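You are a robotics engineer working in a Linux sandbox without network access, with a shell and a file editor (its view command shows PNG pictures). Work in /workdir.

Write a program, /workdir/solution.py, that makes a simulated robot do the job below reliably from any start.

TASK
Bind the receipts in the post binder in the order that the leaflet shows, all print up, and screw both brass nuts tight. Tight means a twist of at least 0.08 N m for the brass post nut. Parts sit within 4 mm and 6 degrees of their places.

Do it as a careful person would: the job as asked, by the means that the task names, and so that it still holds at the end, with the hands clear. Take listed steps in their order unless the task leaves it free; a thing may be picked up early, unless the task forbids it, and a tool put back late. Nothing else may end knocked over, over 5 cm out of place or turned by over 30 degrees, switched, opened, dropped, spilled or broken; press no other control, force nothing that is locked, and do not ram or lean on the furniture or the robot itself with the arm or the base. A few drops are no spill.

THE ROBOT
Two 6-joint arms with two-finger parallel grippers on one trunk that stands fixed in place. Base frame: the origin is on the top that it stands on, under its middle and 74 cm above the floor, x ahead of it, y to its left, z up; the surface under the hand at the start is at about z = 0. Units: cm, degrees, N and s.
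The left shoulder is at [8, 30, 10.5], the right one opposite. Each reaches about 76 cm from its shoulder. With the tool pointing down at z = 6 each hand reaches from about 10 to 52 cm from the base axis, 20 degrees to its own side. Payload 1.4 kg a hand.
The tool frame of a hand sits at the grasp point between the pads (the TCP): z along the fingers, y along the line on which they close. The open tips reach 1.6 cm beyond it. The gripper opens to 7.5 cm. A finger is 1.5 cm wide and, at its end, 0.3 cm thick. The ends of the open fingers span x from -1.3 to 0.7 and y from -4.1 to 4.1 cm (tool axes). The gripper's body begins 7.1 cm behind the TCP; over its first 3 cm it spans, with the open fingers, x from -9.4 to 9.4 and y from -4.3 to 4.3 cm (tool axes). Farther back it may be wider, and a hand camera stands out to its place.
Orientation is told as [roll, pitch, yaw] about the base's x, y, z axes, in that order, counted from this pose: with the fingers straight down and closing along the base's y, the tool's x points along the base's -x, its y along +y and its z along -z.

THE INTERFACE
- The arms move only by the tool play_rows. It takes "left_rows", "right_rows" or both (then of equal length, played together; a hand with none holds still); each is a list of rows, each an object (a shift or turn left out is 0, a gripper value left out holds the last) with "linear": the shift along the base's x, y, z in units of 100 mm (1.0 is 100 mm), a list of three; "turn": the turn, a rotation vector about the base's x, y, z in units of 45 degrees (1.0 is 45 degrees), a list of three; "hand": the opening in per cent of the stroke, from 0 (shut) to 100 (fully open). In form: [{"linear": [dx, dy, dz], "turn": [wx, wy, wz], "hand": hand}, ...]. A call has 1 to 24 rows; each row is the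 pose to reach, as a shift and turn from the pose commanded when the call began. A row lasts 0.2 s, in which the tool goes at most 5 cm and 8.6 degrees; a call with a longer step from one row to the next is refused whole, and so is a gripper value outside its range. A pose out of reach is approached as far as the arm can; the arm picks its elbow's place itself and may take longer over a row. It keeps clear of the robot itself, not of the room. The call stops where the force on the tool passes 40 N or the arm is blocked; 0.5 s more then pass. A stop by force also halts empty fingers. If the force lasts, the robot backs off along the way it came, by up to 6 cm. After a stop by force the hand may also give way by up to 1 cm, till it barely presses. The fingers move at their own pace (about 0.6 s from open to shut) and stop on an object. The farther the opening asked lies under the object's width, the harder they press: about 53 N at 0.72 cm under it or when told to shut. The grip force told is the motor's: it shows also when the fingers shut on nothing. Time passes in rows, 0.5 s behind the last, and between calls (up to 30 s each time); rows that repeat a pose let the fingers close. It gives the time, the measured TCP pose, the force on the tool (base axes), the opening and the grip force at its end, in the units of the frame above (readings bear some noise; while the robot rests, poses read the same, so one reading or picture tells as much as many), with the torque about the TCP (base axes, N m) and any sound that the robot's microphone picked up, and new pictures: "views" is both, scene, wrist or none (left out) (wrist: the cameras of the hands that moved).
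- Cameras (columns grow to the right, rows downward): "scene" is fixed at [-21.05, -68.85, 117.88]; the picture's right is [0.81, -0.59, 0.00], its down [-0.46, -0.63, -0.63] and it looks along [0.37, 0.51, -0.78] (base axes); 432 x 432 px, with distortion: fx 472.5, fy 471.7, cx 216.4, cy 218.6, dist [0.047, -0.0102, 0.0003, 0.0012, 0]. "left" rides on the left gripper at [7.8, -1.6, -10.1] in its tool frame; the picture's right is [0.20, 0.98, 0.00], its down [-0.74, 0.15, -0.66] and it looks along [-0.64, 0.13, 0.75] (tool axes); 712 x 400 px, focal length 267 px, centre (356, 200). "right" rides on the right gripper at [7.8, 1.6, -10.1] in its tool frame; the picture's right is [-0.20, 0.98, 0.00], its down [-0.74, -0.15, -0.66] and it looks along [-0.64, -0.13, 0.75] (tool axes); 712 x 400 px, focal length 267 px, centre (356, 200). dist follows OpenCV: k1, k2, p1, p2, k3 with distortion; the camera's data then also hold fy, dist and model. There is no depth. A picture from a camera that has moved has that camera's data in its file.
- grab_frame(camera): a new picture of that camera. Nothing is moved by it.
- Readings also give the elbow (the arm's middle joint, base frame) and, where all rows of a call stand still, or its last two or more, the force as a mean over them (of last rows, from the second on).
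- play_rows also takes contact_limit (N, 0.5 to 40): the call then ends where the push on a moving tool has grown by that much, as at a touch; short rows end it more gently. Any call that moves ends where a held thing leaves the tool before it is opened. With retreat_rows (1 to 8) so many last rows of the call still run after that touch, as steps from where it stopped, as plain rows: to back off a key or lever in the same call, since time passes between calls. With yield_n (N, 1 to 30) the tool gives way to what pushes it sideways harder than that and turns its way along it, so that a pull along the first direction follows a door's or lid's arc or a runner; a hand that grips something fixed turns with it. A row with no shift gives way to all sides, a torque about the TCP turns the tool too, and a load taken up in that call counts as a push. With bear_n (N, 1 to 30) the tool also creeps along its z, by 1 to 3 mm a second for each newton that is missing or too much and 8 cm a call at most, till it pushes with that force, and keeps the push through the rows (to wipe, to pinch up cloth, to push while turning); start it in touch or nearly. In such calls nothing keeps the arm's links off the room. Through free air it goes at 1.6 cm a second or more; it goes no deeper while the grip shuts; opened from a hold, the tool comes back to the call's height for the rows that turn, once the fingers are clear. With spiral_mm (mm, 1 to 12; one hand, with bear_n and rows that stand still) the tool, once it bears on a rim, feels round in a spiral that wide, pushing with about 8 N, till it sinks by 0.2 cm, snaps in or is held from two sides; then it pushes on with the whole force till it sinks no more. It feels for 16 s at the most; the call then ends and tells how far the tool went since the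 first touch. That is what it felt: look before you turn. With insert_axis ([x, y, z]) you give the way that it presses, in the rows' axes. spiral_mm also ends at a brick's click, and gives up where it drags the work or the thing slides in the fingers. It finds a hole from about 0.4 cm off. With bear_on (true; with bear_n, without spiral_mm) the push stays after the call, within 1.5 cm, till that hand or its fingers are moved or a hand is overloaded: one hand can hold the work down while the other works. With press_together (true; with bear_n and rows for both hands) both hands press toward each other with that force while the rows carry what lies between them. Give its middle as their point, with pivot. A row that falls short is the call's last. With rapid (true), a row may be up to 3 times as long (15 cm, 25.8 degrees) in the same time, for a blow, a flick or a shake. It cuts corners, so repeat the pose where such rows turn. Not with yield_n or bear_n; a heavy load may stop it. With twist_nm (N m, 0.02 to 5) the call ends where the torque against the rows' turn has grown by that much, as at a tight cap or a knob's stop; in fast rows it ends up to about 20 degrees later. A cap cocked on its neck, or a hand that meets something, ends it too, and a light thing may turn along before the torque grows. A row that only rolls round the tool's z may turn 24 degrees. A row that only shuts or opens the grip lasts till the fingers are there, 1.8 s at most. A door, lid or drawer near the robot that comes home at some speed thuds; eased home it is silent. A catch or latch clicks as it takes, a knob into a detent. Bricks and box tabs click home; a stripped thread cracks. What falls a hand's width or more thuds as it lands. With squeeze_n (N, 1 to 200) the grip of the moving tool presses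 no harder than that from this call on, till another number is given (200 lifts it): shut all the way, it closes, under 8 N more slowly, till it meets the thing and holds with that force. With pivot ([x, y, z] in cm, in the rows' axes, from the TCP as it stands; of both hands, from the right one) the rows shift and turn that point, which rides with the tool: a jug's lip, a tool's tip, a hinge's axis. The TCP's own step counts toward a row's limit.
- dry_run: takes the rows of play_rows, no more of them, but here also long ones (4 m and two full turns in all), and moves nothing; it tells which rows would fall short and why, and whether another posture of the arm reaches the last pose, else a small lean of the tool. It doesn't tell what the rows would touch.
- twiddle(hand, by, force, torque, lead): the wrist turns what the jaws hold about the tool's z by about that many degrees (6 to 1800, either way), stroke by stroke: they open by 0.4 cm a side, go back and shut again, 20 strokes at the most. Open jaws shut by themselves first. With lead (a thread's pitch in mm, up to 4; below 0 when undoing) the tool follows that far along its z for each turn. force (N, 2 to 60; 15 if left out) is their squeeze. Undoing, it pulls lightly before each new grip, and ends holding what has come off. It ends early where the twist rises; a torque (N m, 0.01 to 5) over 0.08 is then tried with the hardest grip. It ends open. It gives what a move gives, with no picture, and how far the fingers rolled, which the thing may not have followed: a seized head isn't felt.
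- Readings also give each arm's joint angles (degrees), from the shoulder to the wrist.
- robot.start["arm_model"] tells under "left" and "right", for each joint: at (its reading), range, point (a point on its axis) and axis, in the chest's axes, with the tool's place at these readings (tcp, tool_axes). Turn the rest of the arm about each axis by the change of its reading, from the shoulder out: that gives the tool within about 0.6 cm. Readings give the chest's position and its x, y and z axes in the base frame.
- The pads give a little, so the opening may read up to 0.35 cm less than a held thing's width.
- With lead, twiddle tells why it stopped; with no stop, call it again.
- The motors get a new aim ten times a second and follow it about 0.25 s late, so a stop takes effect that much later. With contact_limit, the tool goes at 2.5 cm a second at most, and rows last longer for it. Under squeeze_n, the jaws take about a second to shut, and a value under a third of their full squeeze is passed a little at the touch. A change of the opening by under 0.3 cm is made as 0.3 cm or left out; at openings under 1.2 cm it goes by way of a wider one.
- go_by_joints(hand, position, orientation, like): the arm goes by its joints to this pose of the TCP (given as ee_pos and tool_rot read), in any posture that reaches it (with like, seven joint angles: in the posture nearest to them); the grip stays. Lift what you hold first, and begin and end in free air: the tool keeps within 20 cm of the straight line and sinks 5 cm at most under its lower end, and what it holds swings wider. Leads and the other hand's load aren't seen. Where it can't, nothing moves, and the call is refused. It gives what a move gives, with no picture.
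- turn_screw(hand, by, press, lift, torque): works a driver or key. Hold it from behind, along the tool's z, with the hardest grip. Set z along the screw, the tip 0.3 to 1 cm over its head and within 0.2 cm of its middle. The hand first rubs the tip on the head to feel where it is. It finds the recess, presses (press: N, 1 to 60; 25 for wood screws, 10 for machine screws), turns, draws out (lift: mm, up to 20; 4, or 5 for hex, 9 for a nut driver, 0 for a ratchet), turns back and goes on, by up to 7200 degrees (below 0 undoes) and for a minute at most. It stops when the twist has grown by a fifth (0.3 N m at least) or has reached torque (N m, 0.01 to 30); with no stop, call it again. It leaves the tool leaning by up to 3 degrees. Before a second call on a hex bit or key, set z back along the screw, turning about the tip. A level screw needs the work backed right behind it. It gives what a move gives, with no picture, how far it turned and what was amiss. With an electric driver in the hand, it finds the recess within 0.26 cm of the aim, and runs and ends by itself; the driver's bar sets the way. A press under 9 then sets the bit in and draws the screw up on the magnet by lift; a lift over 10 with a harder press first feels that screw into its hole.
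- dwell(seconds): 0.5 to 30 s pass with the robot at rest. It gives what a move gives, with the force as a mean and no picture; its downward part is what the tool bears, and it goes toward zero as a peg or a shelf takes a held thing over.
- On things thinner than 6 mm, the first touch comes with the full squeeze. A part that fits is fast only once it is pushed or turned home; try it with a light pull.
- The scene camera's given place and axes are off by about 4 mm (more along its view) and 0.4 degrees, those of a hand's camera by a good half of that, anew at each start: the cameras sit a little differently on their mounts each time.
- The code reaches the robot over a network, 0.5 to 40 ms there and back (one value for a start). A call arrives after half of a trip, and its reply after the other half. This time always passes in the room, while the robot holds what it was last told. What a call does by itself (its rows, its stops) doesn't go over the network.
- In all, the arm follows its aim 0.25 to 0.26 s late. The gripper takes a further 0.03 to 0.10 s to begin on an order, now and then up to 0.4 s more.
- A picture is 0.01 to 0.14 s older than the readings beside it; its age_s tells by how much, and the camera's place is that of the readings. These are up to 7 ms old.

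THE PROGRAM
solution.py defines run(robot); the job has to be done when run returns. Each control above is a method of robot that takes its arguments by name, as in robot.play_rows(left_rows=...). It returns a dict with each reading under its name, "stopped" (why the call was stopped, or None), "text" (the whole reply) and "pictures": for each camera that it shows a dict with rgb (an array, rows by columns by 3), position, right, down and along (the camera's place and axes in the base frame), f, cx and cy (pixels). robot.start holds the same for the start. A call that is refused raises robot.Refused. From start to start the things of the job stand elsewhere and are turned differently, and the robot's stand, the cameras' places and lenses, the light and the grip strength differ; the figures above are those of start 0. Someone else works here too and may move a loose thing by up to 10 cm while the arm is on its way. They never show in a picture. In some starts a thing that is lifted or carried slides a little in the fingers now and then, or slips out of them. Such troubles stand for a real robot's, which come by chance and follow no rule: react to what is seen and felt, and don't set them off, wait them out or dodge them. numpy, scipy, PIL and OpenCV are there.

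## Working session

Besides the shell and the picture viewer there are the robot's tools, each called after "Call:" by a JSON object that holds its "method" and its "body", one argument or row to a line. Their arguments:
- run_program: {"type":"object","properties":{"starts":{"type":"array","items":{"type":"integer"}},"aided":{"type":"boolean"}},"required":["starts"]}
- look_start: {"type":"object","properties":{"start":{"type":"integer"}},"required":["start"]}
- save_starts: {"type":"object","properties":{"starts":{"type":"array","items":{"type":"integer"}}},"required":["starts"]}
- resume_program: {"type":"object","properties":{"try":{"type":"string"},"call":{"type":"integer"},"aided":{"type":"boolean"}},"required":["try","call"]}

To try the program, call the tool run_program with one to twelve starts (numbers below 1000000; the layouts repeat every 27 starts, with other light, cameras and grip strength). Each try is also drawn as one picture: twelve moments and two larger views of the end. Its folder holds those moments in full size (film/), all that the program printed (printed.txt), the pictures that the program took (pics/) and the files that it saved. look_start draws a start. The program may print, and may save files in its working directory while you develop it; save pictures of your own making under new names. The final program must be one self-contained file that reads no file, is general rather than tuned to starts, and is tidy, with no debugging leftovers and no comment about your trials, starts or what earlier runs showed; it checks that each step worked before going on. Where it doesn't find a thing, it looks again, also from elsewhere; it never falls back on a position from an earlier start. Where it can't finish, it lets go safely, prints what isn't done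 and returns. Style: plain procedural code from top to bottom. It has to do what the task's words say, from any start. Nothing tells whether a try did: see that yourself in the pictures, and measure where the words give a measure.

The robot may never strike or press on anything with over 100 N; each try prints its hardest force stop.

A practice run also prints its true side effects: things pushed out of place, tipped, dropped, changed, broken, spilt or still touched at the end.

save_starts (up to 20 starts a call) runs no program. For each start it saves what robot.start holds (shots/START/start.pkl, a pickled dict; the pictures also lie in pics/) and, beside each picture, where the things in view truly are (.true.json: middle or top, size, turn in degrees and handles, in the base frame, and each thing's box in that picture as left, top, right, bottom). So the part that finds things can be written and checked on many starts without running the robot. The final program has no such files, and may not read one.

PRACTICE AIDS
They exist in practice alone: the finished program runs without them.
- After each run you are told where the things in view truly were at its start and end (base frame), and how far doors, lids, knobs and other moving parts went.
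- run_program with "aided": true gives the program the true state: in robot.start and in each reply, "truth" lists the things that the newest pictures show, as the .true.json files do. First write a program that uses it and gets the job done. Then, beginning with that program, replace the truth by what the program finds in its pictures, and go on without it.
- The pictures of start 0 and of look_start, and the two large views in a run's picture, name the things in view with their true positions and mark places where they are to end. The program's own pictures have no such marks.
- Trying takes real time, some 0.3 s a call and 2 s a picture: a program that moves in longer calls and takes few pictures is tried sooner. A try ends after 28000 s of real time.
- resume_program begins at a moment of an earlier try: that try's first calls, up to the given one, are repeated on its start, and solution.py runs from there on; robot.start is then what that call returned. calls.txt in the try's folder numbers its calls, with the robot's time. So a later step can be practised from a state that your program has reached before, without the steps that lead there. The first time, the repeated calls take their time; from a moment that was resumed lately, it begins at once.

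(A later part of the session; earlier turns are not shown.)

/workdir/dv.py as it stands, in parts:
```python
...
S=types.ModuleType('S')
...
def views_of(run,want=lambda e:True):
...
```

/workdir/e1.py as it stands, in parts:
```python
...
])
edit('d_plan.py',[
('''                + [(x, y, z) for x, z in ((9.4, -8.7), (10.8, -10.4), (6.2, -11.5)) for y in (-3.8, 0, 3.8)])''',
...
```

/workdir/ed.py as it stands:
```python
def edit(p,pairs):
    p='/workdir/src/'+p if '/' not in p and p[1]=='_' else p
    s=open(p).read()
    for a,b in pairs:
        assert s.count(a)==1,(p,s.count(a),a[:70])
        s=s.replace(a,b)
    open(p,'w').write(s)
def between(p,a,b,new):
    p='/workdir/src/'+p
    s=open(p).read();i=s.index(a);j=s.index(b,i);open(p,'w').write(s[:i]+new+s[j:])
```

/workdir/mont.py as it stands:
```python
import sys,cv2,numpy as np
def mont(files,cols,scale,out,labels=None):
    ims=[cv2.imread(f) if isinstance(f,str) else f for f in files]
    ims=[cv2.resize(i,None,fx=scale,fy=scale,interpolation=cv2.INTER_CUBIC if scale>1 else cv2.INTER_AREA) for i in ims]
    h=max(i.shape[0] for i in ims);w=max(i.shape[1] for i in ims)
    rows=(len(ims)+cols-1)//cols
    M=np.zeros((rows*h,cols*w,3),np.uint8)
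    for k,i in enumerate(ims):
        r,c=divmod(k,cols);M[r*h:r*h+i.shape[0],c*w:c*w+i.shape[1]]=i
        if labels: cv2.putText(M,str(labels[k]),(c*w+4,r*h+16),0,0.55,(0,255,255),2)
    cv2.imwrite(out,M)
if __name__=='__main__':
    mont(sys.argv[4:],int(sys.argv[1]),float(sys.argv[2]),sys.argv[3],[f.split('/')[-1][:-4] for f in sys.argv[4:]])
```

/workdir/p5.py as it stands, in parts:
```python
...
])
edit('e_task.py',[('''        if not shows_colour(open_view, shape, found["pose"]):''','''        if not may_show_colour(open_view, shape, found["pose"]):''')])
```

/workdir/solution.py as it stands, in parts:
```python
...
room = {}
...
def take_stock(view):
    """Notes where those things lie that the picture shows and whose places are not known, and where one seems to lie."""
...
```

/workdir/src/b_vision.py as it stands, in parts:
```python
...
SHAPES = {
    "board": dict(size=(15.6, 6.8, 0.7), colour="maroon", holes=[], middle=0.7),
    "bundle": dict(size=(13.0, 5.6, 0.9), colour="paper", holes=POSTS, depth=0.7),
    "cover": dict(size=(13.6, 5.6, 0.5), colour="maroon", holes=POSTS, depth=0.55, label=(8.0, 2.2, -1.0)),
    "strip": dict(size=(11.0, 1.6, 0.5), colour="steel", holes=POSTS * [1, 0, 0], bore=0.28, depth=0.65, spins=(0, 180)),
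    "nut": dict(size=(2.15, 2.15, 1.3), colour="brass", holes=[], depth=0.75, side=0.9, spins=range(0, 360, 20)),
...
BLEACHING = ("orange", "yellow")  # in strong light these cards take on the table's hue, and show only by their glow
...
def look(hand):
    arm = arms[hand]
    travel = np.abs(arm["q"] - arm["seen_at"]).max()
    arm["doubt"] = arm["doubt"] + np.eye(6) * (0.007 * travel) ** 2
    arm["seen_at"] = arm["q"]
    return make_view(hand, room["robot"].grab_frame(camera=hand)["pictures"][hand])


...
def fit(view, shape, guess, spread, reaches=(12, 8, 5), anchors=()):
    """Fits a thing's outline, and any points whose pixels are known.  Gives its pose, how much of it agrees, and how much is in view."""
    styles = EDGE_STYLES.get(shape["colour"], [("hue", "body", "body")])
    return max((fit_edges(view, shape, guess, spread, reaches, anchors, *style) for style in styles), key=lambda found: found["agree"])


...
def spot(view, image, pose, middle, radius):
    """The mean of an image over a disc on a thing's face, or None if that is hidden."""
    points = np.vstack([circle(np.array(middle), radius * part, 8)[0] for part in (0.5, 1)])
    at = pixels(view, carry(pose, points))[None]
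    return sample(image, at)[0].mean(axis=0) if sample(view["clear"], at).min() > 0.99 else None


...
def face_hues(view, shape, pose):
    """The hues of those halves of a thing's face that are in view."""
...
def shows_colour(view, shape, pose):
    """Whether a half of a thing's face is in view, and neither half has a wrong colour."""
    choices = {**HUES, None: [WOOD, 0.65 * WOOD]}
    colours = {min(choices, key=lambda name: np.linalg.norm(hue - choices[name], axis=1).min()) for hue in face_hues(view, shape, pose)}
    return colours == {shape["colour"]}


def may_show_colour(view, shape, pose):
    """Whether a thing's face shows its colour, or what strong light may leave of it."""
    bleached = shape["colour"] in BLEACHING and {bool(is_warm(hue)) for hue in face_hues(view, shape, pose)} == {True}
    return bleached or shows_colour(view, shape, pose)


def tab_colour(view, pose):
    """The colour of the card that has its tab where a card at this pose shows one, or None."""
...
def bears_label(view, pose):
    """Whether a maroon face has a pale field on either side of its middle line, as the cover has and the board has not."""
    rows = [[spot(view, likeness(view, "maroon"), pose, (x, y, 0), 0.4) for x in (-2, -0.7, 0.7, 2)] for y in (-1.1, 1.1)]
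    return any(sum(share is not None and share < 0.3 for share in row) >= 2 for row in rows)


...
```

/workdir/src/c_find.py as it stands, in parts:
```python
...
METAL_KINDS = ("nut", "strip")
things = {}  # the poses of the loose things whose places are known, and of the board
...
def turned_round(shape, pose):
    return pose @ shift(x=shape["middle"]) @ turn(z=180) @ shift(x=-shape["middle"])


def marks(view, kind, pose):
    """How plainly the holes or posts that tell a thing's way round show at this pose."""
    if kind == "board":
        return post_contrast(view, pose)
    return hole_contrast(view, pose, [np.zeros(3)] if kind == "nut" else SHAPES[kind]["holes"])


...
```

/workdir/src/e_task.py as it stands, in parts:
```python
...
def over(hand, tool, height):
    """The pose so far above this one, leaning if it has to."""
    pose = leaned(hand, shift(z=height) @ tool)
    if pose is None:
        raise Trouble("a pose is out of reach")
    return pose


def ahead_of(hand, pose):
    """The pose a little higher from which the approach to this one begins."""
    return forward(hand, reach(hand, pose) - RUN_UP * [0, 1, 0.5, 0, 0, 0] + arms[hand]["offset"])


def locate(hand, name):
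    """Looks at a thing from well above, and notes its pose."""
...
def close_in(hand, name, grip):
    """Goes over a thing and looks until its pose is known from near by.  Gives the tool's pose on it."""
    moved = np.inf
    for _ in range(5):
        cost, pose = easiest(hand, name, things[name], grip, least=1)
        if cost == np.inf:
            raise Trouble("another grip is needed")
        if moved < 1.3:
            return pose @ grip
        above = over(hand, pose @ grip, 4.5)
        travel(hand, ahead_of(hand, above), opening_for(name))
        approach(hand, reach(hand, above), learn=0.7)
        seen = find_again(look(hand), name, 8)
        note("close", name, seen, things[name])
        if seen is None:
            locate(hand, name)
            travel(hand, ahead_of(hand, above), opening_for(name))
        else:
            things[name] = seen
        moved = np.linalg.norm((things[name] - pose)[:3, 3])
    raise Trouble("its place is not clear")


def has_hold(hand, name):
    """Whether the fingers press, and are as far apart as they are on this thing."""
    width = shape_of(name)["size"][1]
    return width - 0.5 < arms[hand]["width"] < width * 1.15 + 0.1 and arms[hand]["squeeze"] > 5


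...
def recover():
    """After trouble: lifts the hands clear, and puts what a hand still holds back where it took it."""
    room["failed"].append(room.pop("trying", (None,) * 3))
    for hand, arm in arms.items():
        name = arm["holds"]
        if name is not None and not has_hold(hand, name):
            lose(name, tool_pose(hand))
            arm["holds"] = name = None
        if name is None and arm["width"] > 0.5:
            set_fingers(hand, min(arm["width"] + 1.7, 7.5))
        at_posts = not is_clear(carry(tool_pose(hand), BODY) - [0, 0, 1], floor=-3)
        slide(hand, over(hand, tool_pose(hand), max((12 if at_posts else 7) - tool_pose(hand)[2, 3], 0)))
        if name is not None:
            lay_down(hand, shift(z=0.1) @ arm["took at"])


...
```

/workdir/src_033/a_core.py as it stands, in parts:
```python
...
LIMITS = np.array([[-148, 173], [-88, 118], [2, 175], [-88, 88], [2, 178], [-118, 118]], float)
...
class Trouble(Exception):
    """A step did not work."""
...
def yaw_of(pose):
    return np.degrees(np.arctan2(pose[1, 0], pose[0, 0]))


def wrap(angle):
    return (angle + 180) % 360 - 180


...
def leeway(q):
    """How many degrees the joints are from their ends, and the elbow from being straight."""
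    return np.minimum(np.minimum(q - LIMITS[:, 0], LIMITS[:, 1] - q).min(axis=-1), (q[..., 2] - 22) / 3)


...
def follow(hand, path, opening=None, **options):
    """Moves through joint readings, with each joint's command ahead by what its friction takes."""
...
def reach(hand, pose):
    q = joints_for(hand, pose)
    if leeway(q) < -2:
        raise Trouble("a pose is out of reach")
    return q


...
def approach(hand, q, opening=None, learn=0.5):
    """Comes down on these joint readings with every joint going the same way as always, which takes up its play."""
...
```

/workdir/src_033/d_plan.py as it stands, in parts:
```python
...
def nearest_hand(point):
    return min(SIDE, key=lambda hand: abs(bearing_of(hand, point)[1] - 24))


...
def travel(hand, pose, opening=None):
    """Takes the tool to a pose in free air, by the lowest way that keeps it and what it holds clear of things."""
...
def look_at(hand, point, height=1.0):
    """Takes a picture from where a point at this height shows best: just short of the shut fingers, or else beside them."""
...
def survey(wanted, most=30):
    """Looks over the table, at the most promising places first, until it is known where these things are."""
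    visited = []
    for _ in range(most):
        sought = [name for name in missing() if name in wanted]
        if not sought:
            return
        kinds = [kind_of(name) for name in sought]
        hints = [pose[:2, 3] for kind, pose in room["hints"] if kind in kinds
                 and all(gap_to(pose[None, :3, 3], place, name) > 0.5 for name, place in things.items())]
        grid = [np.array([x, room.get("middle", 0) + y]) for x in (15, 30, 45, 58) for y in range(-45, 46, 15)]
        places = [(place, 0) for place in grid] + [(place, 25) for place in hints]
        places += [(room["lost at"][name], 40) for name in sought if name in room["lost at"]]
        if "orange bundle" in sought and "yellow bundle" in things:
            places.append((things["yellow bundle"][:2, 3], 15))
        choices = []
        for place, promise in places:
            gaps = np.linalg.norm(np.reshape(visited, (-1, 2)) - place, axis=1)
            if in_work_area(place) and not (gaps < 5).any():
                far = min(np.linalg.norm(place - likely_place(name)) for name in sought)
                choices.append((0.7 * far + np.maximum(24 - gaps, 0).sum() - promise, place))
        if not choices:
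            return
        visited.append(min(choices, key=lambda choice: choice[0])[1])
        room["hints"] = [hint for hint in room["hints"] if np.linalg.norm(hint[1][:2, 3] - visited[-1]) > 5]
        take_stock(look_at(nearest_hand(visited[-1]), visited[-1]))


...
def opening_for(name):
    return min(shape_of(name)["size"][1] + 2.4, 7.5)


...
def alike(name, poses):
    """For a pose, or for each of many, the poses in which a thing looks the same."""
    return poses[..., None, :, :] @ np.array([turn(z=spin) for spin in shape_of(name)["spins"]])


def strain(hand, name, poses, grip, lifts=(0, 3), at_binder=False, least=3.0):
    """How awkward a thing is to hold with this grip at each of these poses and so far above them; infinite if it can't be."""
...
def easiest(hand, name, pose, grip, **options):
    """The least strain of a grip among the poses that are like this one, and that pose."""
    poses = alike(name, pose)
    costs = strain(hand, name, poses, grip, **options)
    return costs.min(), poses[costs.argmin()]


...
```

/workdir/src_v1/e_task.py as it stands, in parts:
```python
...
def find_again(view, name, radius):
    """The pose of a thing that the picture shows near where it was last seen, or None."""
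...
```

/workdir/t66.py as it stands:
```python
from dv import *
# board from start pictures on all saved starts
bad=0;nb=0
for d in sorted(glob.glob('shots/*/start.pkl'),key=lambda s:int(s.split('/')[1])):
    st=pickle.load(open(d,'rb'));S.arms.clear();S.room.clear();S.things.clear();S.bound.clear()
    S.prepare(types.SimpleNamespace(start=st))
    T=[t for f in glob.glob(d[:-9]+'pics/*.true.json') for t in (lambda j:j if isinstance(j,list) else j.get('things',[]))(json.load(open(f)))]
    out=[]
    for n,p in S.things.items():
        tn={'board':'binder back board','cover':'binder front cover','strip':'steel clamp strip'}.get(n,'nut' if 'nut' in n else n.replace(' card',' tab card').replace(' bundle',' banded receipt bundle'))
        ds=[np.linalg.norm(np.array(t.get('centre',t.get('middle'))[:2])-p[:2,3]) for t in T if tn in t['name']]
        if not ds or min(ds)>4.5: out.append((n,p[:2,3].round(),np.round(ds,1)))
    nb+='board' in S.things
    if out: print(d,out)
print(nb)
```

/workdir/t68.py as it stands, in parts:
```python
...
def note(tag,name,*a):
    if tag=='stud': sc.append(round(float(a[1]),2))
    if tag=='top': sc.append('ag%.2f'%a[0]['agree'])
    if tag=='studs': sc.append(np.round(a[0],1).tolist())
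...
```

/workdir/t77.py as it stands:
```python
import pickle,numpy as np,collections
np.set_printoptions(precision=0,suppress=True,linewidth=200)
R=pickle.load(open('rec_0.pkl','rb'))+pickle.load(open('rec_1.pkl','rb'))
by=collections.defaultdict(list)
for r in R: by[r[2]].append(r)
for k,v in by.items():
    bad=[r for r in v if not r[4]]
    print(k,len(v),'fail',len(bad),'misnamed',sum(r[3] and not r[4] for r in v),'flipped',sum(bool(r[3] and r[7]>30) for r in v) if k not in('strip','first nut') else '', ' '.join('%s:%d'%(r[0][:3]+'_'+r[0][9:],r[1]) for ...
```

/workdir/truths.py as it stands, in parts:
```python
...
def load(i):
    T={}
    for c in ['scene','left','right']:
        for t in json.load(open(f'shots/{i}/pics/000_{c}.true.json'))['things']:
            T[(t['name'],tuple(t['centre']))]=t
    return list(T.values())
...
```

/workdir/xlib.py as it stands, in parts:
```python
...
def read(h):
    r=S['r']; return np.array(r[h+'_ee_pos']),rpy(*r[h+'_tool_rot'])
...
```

```bash
cd /workdir && cat > t84.py <<'EOF'
import glob,re,collections,numpy as np
rows=[]
for f in sorted(glob.glob('runs/0[23][139]_start*/notes.txt')):
    if not any(k in f for k in('029','031','033')): continue
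    cur=None
    for l in open(f):
        m=re.match(r'\[(\d+) \d+s\] (.*)',l)
        if not m: continue
        t=m.group(2)
        if t.startswith('== plan'):
            cur=dict(run=f[5:17],n=int(m.group(1)),name=' '.join(t.split()[2:4]),studs=None,seq='',lean=int(re.search(r'lean (-?\d+)',t).group(1)),top=None);rows.append(cur)
        elif cur is None: continue
        elif t.startswith('top') and not cur['seq']: cur['top']=t.split()[1]
        elif t.startswith('studs') and not cur['seq']:
            a,b=re.findall(r'\[([^\]]*)\]',t);cur['studs']=(np.array(a.split(),float),np.array(b.split(),float))
        elif t.startswith('dip'): cur['seq']+='d'
        elif t.startswith('lowered'): cur['seq']+='+';cur=None
        elif t.startswith('TROUBLE'): cur['seq']+='!';cur=None
rows=[r for r in rows if 'd' in r['seq'] and 'nut' not in r['name'] and r['studs'] is not None]
def rep(label,R):
    if R: print(label,len(R),'mean dips %.2f'%np.mean([r['seq'].count('d') for r in R]),'first %.2f'%np.mean([r['seq']=='d+' for r in R]),'fail',sum('!' in r['seq'] for r in R))
for bare in (0,1):
  for lo,hi in((0,.2),(.2,.4),(.4,.6),(.6,.9),(.9,9)):
    rep('bare %d yawcorr %.1f'%(bare,lo),[r for r in rows if (r['top']=='board')==bare and len(r['studs'][0])==4 and lo<=abs(r['studs'][1][3])<hi])
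rep('one stud',[r for r in rows if len(r['studs'][0])==2])
for lean in (-20,-10,0,8,16,24,32,38): rep('lean %d'%lean,[r for r in rows if r['lean']==lean])
for k in ('card','bundle','cover','strip'): rep(k,[r for r in rows if k in r['name']])
for r in rows:
    if r['seq'].count('d')>=6: print(r['run'],r['n'],r['name'],r['lean'],r['seq'],r['studs'])
EOF
python t84.py | cut -c1-190
```

```text
bare 0 yawcorr 0.0 94 mean dips 1.51 first 0.69 fail 2
bare 0 yawcorr 0.2 70 mean dips 1.53 first 0.73 fail 3
bare 0 yawcorr 0.4 35 mean dips 1.54 first 0.63 fail 1
bare 0 yawcorr 0.6 19 mean dips 1.74 first 0.58 fail 0
bare 0 yawcorr 0.9 5 mean dips 3.20 first 0.60 fail 1
bare 1 yawcorr 0.0 14 mean dips 1.64 first 0.64 fail 2
bare 1 yawcorr 0.2 3 mean dips 1.33 first 0.67 fail 0
bare 1 yawcorr 0.4 5 mean dips 2.00 first 0.40 fail 0
bare 1 yawcorr 0.6 3 mean dips 4.00 first 0.00 fail 1
one stud 11 mean dips 2.36 first 0.55 fail 1
lean -20 5 mean dips 1.00 first 1.00 fail 0
lean -10 7 mean dips 1.00 first 1.00 fail 0
lean 0 180 mean dips 1.57 first 0.64 fail 5
lean 8 33 mean dips 1.76 first 0.55 fail 2
lean 16 24 mean dips 2.29 first 0.71 fail 3
lean 24 10 mean dips 2.00 first 0.80 fail 1
card 110 mean dips 1.63 first 0.65 fail 4
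bundle 107 mean dips 1.58 first 0.72 fail 3
cover 22 mean dips 1.59 first 0.59 fail 2
strip 20 mean dips 2.20 first 0.50 fail 2
029_start59/ 168 blue bundle 0 dddddddd+ (array([-0.4 ,  1.05,  0.79, -0.89]), array([ 0.08,  0.05, -0.13,  0.28]))
031_start60/ 76 green card 8 ddddddd! (array([-1.01, -0.38,  0.45,  1.74]), array([-0.04, -0.03,  0.15,  0.76]))
031_start60/ 169 green card 16 ddddddd! (array([-0.29,  0.75, -0.1 , -0.91]), array([ 0.09,  0.02, -0.1 , -0.16]))
031_start71/ 42 green card 0 ddddddd! (array([-0.3 ,  0.22]), array([ 0.02, -0.02,  0.  , -0.  ]))
033_start216 471 strip right 16 dddddddddd! (array([-1.  , -0.04, -1.24, -1.41]), array([ 0.1 ,  0.05,  0.04, -0.19]))
033_start219 159 orange bundle 16 dddddddddd! (array([ 0.07, -1.98,  0.79, -3.91]), array([ 0.14, -0.07, -0.05, -0.32]))
033_start229 356 yellow bundle 24 dddddddddd! (array([ 1.52,  1.  , -2.86, -0.42]), array([-0.02, -0.05, -0.01, -1.89]))
```

```bash
cd /workdir && cat > p6.py <<'EOF'
from ed import *
between('e_task.py','''    moved = np.inf
    for _ in range(5):''','''def has_hold''','''    for _ in range(5):
        cost, pose = easiest(hand, name, things[name], grip, least=1)
        if cost == np.inf:
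            raise Trouble("another grip is needed")
        above = over(hand, pose @ grip, 4.5)
        travel(hand, ahead_of(hand, above), opening_for(name))
        approach(hand, reach(hand, above), learn=0.7)
        seen = find_again(look(hand), name, 8)
        note("close", name, seen, things[name])
        if seen is None:
            locate(hand, name)
            continue
        things[name] = seen = min(alike(name, seen), key=lambda one: abs(wrap(yaw_of(one) - yaw_of(pose))))
        if np.linalg.norm((seen - pose)[:3, 3]) < 1.3 and strain(hand, name, seen[None], grip, least=1)[0] < np.inf:
            return seen @ grip
    raise Trouble("its place is not clear")


''')
edit('e_task.py',[('''        at_posts = not is_clear''','''        if leeway(arm["q"]) < 2:
            follow(hand, [np.clip(arm["q"], LIMITS[:, 0] + 4, LIMITS[:, 1] - 4)])
        at_posts = not is_clear''')])
EOF
python p6.py; grep -H "left the tool\|slipped out" runs/0[23]*/notes.txt | cut -c1-200 | head -30
```

```text
runs/033_start229/notes.txt:[159 328s]    !! play_rows stopped in row 5 (left hand): the held thing left the tool; the commanded pose is now the measured one ['stopped in row 5 (left hand): the held t
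runs/033_start230/notes.txt:[194 386s]    !! play_rows stopped in row 5 (right hand): the held thing left the tool; the commanded pose is now the measured one ['stopped in row 5 (right hand): the held
```

```bash
cd /workdir && cat > p7.py <<'EOF'
from ed import *
edit('e_task.py',[('''            locate(hand, name)
            continue
        things[name] = seen = min(alike(name, seen), key''','''            locate(hand, name)
            travel(hand, ahead_of(hand, above), opening_for(name))
        things[name] = seen = min(alike(name, things[name] if seen is None else seen), key''')])
EOF
python p7.py; ./nt 033_start229 150 180 30 190 | grep -v "stud " | cut -c1-175; ./nt 033_start230 186 212 30 190 | grep -v "stud " | cut -c1-175; grep -h "held" runs/03[13]*/notes.txt | python -c "
import sys,re,numpy as np
for l in sys.stdin:
    m=re.search(r'ag (\S+) seen \S+ d \[([^\]]*)\] \[([^\]]*)\]',l)
    if m:
        d=np.array(m.group(2).split(),float)
        if float(m.group(1))>.7 and np.abs(d).max()>.7: print(l[:150].strip())
" | head -20
```

```text
[153] close orange bundle [-1.55 -0.81 0.22] [ 0. 0. -3.75] T[22.5, -12.2] y28.0 t0 z[0.0, 0.9]
[156] close orange bundle [-0. -0.05 0.02] [0. 0. 0.06] T[22.5, -12.2] y28.0 t0 z[0.0, 0.9]
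[158] gripped [-0.03 0.06 -0.09] F [-1.5, 3.2, 2.6] T [-0.12, 0.04, -0.04] w 5.48 g 55.1
[159] !! play_rows stopped in row 5 (left hand): the held thing left the tool; the commanded pose is now the measured one ['stopped in row 5 (left hand): the held thing left t
[159] TROUBLE orange bundle a move was stopped
[166] == plan orange bundle left straight lean 8 along -0 [ 0. -0. 2.2] [ 0. -0. -0.] from [ 21.91 -11.53 0.9 ] [ 0. 0. 29.58]
[171] top orange card ag 0.94 seen 0.84 d [ 0.01 -0.11 0.05] [-0.18 0.51 0.05] T[32.4, 7.4] y-90.0 t0 z[1.8, 2.0] T[32.4, 7.4] y-90.0 t0 z[0.0, 8.3]
[171] studs [ 1.59 0.27 0.85 -0.43] [ 0.01 0.08 -0.04 -0.19]
[175] close orange bundle [-0.44 -1. 0.01] [ 0. 0. -2.06] T[22.5, -12.3] y28.0 t0 z[0.0, 0.9]
[177] gripped [-0.07 -0.07 -0.05] F [1.0, 2.4, 3.6] T [0.02, 0.16, -0.08] w 5.48 g 55.3
[179] held orange bundle ag 1.00 seen 0.90 d [-0.07 -0.03 0.04] [-0.28 -0.01 0.04] T[22.6, -12.4] y28.0 t0 z[3.8, 4.7] 
[186] top blue card ag 0.89 seen 0.96 d [0.1 0.11 0.13] [-0.03 0.31 -0.17] T[32.5, -22.8] y-90.0 t0 z[2.9, 3.1] T[32.4, -22.6] y-90.0 t0 z[0.0, 8.3]
[186] studs [-1.58 -1.92 -0.7 -2.96] [-0.06 -0.04 -0.17 0.3 ]
[190] close blue bundle [ 0.48 -0.22 0.02] [0. 0. 0.25] T[17.4, -56.3] y-2.0 t0 z[0.0, 0.9]
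[193] gripped [ 0.2 0.04 -0.01] F [0.1, -2.8, 3.9] T [0.18, -0.29, 0.03] w 5.5 g 52.4
[194] !! play_rows stopped in row 5 (right hand): the held thing left the tool; the commanded pose is now the measured one ['stopped in row 5 (right hand): the held thing left
[194] TROUBLE blue bundle a move was stopped
[198] == plan blue bundle right flip lean -0 along 0 [ 0. -0. 3.3] [-0. 0. 0.] from [ 19.16 -56. 0.9 ] [ 0. 0. -2.06]
[202] top blue card ag 0.92 seen 0.92 d [0.42 0.2 0.41] [ 1.13 -2.42 -0.45] T[32.5, -22.8] y-90.0 t0 z[2.9, 3.1] T[32.4, -22.6] y-90.0 t0 z[0.0, 8.3]
[202] studs [ 0.15 -1.15 1.3 -0.93] [ 0. -0.04 -0.07 -0.28]
[207] close blue bundle [ 0.39 -0.25 -0. ] [0. 0. 0.37] T[17.7, -56.6] y-2.0 t0 z[0.0, 0.9]
[209] gripped [-0.11 0.04 -0.01] F [-1.7, -0.7, 3.5] T [-0.03, -0.07, 0.05] w 5.5 g 53.5
[211] held blue bundle ag 0.85 seen 0.90 d [-0.11 0.04 -0.02] [-0.16 -0. -0.2 ] T[17.7, -56.7] y-2.0 t0 z[4.4, 5.4] 
[212 400s] held blue bundle ag 0.72 seen 0.70 d [ 1.11 -0.    0.  ] [ 2.52 -0.22 -7.34] T[60.0, -3.7] y65.0 t0 z[4.5, 5.5]
[358 669s] held cover ag 0.96 seen 0.85 d [0.34 1.52 0.11] [-1.17 -0.75 14.28] T[49.1, 74.2] y5.0 t1 z[5.7, 6.5]
[189 379s] held blue card ag 0.99 seen 0.47 d [-0.8  -1.33  0.02] [-0.28  1.28 12.9 ] T[18.4, 23.5] y9.0 t0 z[5.8, 6.1]
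```

```bash
cd /workdir && cat > p8.py <<'EOF'
from ed import *
edit('d_plan.py',[('''    """Looks over the table, at the most promising places first, until it is known where these things are."""
    visited = []
''','''    """Looks over the table, at the most promising places first, until it is known where these things are.

    After each search in vain, it looks from other places."""
    visited, stagger = [], np.array([(0, 0), (6, 6), (-6, -6)])[len(room["vain searches"]) % 3]
'''),
('''take_stock(look_at(nearest_hand(visited[-1]), visited[-1]))''','''take_stock(look_at(nearest_hand(visited[-1]), visited[-1] + stagger))''')])
EOF
python p8.py; cat r1.py; cat mk; cat mkfinal; sed -n 80,100p dev.py | cut -c1-200; ./mk r1.py && python -c "import ast;ast.parse(open('solution.py').read())" && python t66.py 2>&1 | tail -8 | cut -c1-200
```

```text
_run = run
def run(robot):
    t0 = time.time()
    try: _run(Spy(robot))
    except Exception: say(traceback.format_exc()); raise
    finally:
        pickle.dump(LOG, open('log.pkl', 'wb')); say('end %.0f s' % (time.time() - t0), 'cpu %.0f' % time.process_time(), len(bound), len(tight))
#!/bin/bash
cd /workdir; cat src/[a-e]_*.py dev.py "$@" > solution.py; python3 -m py_compile solution.py
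#!/usr/bin/env python3
import glob,re,py_compile
text=''.join(open(f).read() for f in sorted(glob.glob('/workdir/src/[a-e]_*.py')))
text=''.join(l for l in text.splitlines(True) if not re.match(r'\s*note\(',l))
assert 'note(' not in text.replace('Notes','')
open('/workdir/solution.py','w').write(text)
py_compile.compile('/workdir/solution.py',doraise=True)
print(len(text.splitlines()),'lines')
shots/16/start.pkl [('orange bundle', array([ 32., -54.]), array([29.6, 29.6, 29.6]))]
shots/17/start.pkl [('board', array([33., 38.]), array([], dtype=float64))]
shots/18/start.pkl [('first nut', array([ 35., -54.]), array([62.5, 19.7, 62.5, 19.7, 62.5, 19.7]))]
shots/25/start.pkl [('first nut', array([ 34., -49.]), array([55.7, 41.6, 55.7, 41.6, 55.7, 41.6]))]
shots/118/start.pkl [('first nut', array([ 34., -53.]), array([44.5, 44.5, 44.5]))]
shots/125/start.pkl [('board', array([33., 38.]), array([], dtype=float64))]
shots/132/start.pkl [('second nut', array([ 33., -54.]), array([37.5, 20.2, 37.5, 20.2, 37.5, 20.2]))]
2
```

```bash
cd /workdir && cat t66.py; python t66.py 2>&1 | cut -c1-160 | head -30; sed 's#/workdir/src/#/workdir/src_033/#' dv.py > dv_old.py; sed 's/from dv import/from dv_old import/' t66.py > t66o.py; echo OLD; python t66o.py 2>&1 | cut -c1-160 | head
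```

```text
from dv import *
# board from start pictures on all saved starts
bad=0;nb=0
for d in sorted(glob.glob('shots/*/start.pkl'),key=lambda s:int(s.split('/')[1])):
    st=pickle.load(open(d,'rb'));S.arms.clear();S.room.clear();S.things.clear();S.bound.clear()
    S.prepare(types.SimpleNamespace(start=st))
    T=[t for f in glob.glob(d[:-9]+'pics/*.true.json') for t in (lambda j:j if isinstance(j,list) else j.get('things',[]))(json.load(open(f)))]
    out=[]
    for n,p in S.things.items():
        tn={'board':'binder back board','cover':'binder front cover','strip':'steel clamp strip'}.get(n,'nut' if 'nut' in n else n.replace(' card',' tab card').replace(' bundle',' banded receipt bundle'))
        ds=[np.linalg.norm(np.array(t.get('centre',t.get('middle'))[:2])-p[:2,3]) for t in T if tn in t['name']]
        if not ds or min(ds)>4.5: out.append((n,p[:2,3].round(),np.round(ds,1)))
    nb+='board' in S.things
    if out: print(d,out)
print(nb)
shots/9/start.pkl [('first nut', array([ 33., -53.]), array([57. , 32.9, 57. , 32.9, 57. , 32.9]))]
shots/16/start.pkl [('orange bundle', array([ 32., -54.]), array([29.6, 29.6, 29.6]))]
shots/17/start.pkl [('board', array([33., 38.]), array([], dtype=float64))]
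shots/18/start.pkl [('first nut', array([ 35., -54.]), array([62.5, 19.7, 62.5, 19.7, 62.5, 19.7]))]
shots/25/start.pkl [('first nut', array([ 34., -49.]), array([55.7, 41.6, 55.7, 41.6, 55.7, 41.6]))]
shots/118/start.pkl [('first nut', array([ 34., -53.]), array([44.5, 44.5, 44.5]))]
shots/125/start.pkl [('board', array([33., 38.]), array([], dtype=float64))]
shots/132/start.pkl [('second nut', array([ 33., -54.]), array([37.5, 20.2, 37.5, 20.2, 37.5, 20.2]))]
2
OLD
Still running in the background as job /tmp/bash_jobs.1000/fcad5c154f6b (pid 11276).
```

```bash
cd /workdir && sleep 240; cat /tmp/bash_jobs.1000/fcad5c154f6b/stdout | sed -n '/OLD/,$p' | cut -c1-160; python - <<'EOF'
import cv2,json,glob
from mont import mont
ims=[cv2.imread(f'shots/{s}/pics/000_right.png') for s in (9,16,18,25)]
mont(ims,2,1,'v/a.png')
for s in (9,16,18,25):
    T=[t for f in glob.glob(f'shots/{s}/pics/*.true.json') for t in (lambda j:j if isinstance(j,list) else j.get('things',[]))(json.load(open(f)))]
    print(s,{t['name']:t['centre'][:2] for t in T if 'board' in t['name'] or 'bundle' in t['name']})
EOF
```

```text
OLD
shots/17/start.pkl [('board', array([33., 38.]), array([], dtype=float64))]
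shots/125/start.pkl [('board', array([33., 38.]), array([], dtype=float64))]
2
9 {'green banded receipt bundle': [40.3, -12.0], 'orange banded receipt bundle': [17.0, -16.5], 'blue banded receipt bundle': [54.9, -33.2], 'red banded receipt bundle': [19.5, -0.6], 'yellow banded receipt bundle': [21.5, -34.7]}
16 {'green banded receipt bundle': [48.6, -26.6], 'orange banded receipt bundle': [23.5, -25.9], 'blue banded receipt bundle': [32.8, -45.3], 'red banded receipt bundle': [15.3, -7.2], 'yellow banded receipt bundle': [53.2, -42.0]}
18 {'green banded receipt bundle': [44.2, -14.6], 'orange banded receipt bundle': [22.0, -18.7], 'blue banded receipt bundle': [49.9, -29.1], 'red banded receipt bundle': [26.0, -7.1], 'yellow banded receipt bundle': [42.3, -6.9]}
25 {'green banded receipt bundle': [41.9, -27.3], 'orange banded receipt bundle': [19.7, -20.7], 'blue banded receipt bundle': [56.8, -25.2], 'red banded receipt bundle': [18.2, -3.9], 'yellow banded receipt bundle': [44.7, -9.4], 'binder back board': [32.5, 12.4]}
```

View /workdir/v/a.png

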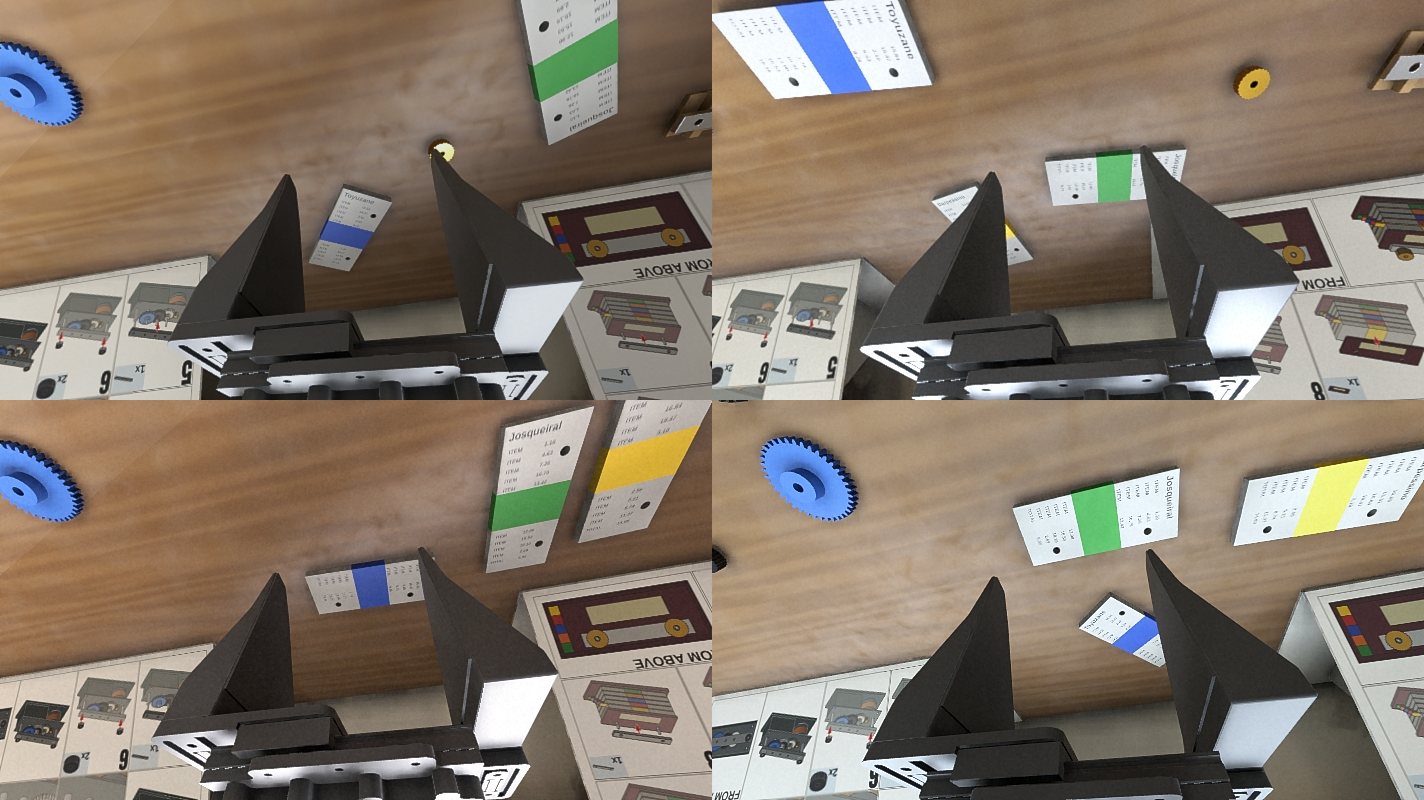

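```bash
cd /workdir && cat > p9.py <<'EOF'
from ed import *
between('c_find.py','''def recognise(''','''def in_work_area''','''def looks_right(view, kind, pose, expected):
    """Whether what a fitted outline encloses looks like a thing of this kind, and not like another of that size."""
    shape = SHAPES[kind]
    if kind in METAL_KINDS:
        hue = spot(view, view["hue"], pose, (0, 0, 0), 0.7)
        return kind == "strip" or hue is None or hue[1] < 0.1
    if kind == "board" and bears_label(view, pose) or kind == "bundle" and not expected and len(face_hues(view, shape, pose)) < 2:
        return False
    if shape["colour"] in BLEACHING:
        tab = tab_colour(view, pose)
        if tab or expected:
            return tab in (None, shape["colour"]) and may_show_colour(view, shape, pose)
    return shows_colour(view, shape, pose)


def recognise(view, kind, guess, expected=False):
    """Fits a thing of this kind near a rough pose, or gives None.  Of a thing that is expected there, less need be in view."""
    shape = SHAPES[kind]
    painted = kind not in METAL_KINDS
    if painted and not may_show_colour(view, shape, guess):
        return None
    spread = {"nut": [1, 1, 0.2, 1, 1, 0.1], "strip": [1, 1, 0.7, 1, 3, 5]}.get(kind, [1, 1, 1, 4, 4, 5])
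    found = fit(view, shape, guess, spread)
    other = turned_round(shape, found["pose"])
    if painted and marks(view, kind, other) > max(marks(view, kind, found["pose"]), 0.4):
        found = fit(view, shape, other, spread, (4,))
    plain = marks(view, kind, found["pose"])
    if found["seen"] < (0.45 if expected else 0.6) or plain < (0.25 if expected else 0.4):
        return None
    if found["agree"] < (0.65 if plain > 1 and kind != "board" else 0.78):
        return None
    return found if looks_right(view, kind, found["pose"], expected) else None


''')
EOF
python p9.py; (python t76.py 0 029 031 033 & python t76.py 1 029 031 033; wait) 2>&1 | tail -5; python t77.py | cut -c1-160; cat > t85.py <<'EOF'
from dv import *
for run,ns,name in [('033_start239',(149,151,157,180,200),'orange card'),('033_start216',(306,308,335),'yellow card'),('033_start229',(535,537,551),'first nut'),('033_start222',(365,367),'strip')]:
    for v in views_of(run,lambda e:e['n'] in ns):
        S.room.update({'moved':{name},'rests':{},'hints':[],'vain searches':[],'middle':S.things['board'][1,3]})
        t=time.time()
        if name in S.things: r=S.find_again(v,name,14)
        else: S.take_stock(v);r=S.things.get(name)
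        print(run,v['log']['n'],None if r is None else (r[:3,3],round(S.yaw_of(r))),'%.2f'%(time.time()-t))
EOF
python t85.py
```

```text
  File "/workdir/t76.py", line 25, in <module>
    nm=ok and (S.name_for(v,kind,ok) if kind=='bundle' else name)
               ~~~~~~~~~~^^^^^^^^^^^
  File "sol", line 804, in name_for
KeyError: 'vain searches'
cover 46 fail 0 misnamed 0 flipped 0 
red bundle 29 fail 4 misnamed 0 flipped 0 031_60:393 031_86:246 033_222:203 033_222:208
first nut 284 fail 9 misnamed 0 flipped  031_65:8 031_65:10 031_86:28 033_241:9 033_229:15 033_229:199 033_229:566 033_229:738 033_229:743
blue card 27 fail 0 misnamed 0 flipped 0 
orange bundle 40 fail 1 misnamed 1 flipped 0 033_239:14
blue bundle 60 fail 1 misnamed 0 flipped 0 033_229:166
yellow bundle 52 fail 4 misnamed 0 flipped 0 031_56:24 031_86:52 031_86:298 033_222:7
strip 108 fail 1 misnamed 0 flipped  029_59:495
orange card 25 fail 1 misnamed 0 flipped 0 031_81:26
red card 77 fail 2 misnamed 0 flipped 0 031_65:14 031_55:31
green card 24 fail 0 misnamed 0 flipped 0 
green bundle 34 fail 4 misnamed 0 flipped 0 031_65:6 031_65:8 031_65:10 033_222:100
yellow card 21 fail 0 misnamed 0 flipped 0 
033_start239 149 (array([ 20.07, -60.  ,   0.2 ]), -61) 0.25
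033_start239 151 (array([ 19.79, -60.11,   0.2 ]), -61) 0.24
033_start239 157 (array([ 19.91, -60.83,   1.5 ]), -60) 1.14
033_start239 180 (array([ 19.8 , -60.43,   1.5 ]), -61) 0.36
033_start239 200 (array([ 19.83, -60.24,   1.5 ]), -60) 0.42
033_start216 306 (array([15.93,  7.29,  0.21]), -60) 0.20
033_start216 308 None 0.28
033_start216 335 (array([16.06,  7.19,  0.2 ]), -60) 0.20
033_start229 535 (array([39.15, 10.23,  1.3 ]), 0) 0.08
033_start229 537 (array([39.41, 10.2 ,  1.3 ]), 0) 0.08
033_start229 551 (array([39.07, 10.49,  1.3 ]), 0) 0.08
033_start222 365 (array([41.64, 13.35,  1.61]), 107) 0.28
033_start222 367 (array([41.76, 13.45,  1.85]), 108) 0.28
```

```bash
cd /workdir && ls && wc -l src/*.py && cat mk mkfinal && ./mk r1.py && python -c "import ast;ast.parse(open('solution.py').read());print('ok')" && cat r1.py
```

```text
__pycache__
bands.pkl
colours.pkl
dev.py
dv.py
dv_old.py
e1.py
e2.py
e3.py
e4.py
e5.py
e6.py
e7.py
ed.py
fp_0.pkl
fp_1.pkl
lay.py
layouts
mk
mkfinal
mont.py
nt
off1.py
off2.py
off3.py
p1.py
p2.py
p3.py
p4.py
p5.py
p6.py
p7.py
p8.py
p9.py
pics
pics.py
r1.py
r2.py
rec_0.pkl
rec_1.pkl
runs
s1.py
s2.py
s3.py
s3p.py
s4.py
s5.py
shots
solution.py
src
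src_031
src_033
src_v1
start0
strip_c.pkl
strip_r0.pkl
strip_r1.pkl
studs.pkl
sum.py
t1.py
t10.py
t11.py
t12.py
t13.py
t14.py
t15.py
t16.py
t17.py
t18.py
t19.py
t2.py
t20.py
t21.py
t22.py
t23.py
t24.py
t25.py
t26.py
t27.py
t28.py
t29.py
t3.py
t30.py
t31.py
t32.py
t33.py
t34.py
t35.py
t36.py
t37.py
t38.py
t39.py
t4.py
t40.py
t41.py
t42.py
t43.py
t44.py
t45.py
t46.py
t47.py
t48.py
t49.py
t5.py
t50.py
t51.py
t52.py
t53.py
t54.py
t55.py
t56.py
t57.py
t58.py
t59.py
t6.py
t60.py
t61.py
t62.py
t63.py
t64.py
t65.py
t66.py
t66o.py
t67.py
t68.py
t69.py
t7.py
t70.py
t71.py
t72.py
t73.py
t74.py
t75.py
t76.py
t77.py
t78.py
t79.py
t8.out
t8.py
t80.py
t81.py
t82.py
t83.py
t84.py
t85.py
t9.py
truths.py
v
why.py
x1.py
xlib.py
xv.py
  257 src/a_core.py
  453 src/b_vision.py
  169 src/c_find.py
  332 src/d_plan.py
  618 src/e_task.py
 1829 total
#!/bin/bash
cd /workdir; cat src/[a-e]_*.py dev.py "$@" > solution.py; python3 -m py_compile solution.py
#!/usr/bin/env python3
import glob,re,py_compile
text=''.join(open(f).read() for f in sorted(glob.glob('/workdir/src/[a-e]_*.py')))
text=''.join(l for l in text.splitlines(True) if not re.match(r'\s*note\(',l))
assert 'note(' not in text.replace('Notes','')
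open('/workdir/solution.py','w').write(text)
py_compile.compile('/workdir/solution.py',doraise=True)
print(len(text.splitlines()),'lines')
ok
_run = run
def run(robot):
    t0 = time.time()
    try: _run(Spy(robot))
    except Exception: say(traceback.format_exc()); raise
    finally:
        pickle.dump(LOG, open('log.pkl', 'wb')); say('end %.0f s' % (time.time() - t0), 'cpu %.0f' % time.process_time(), len(bound), len(tight))
```

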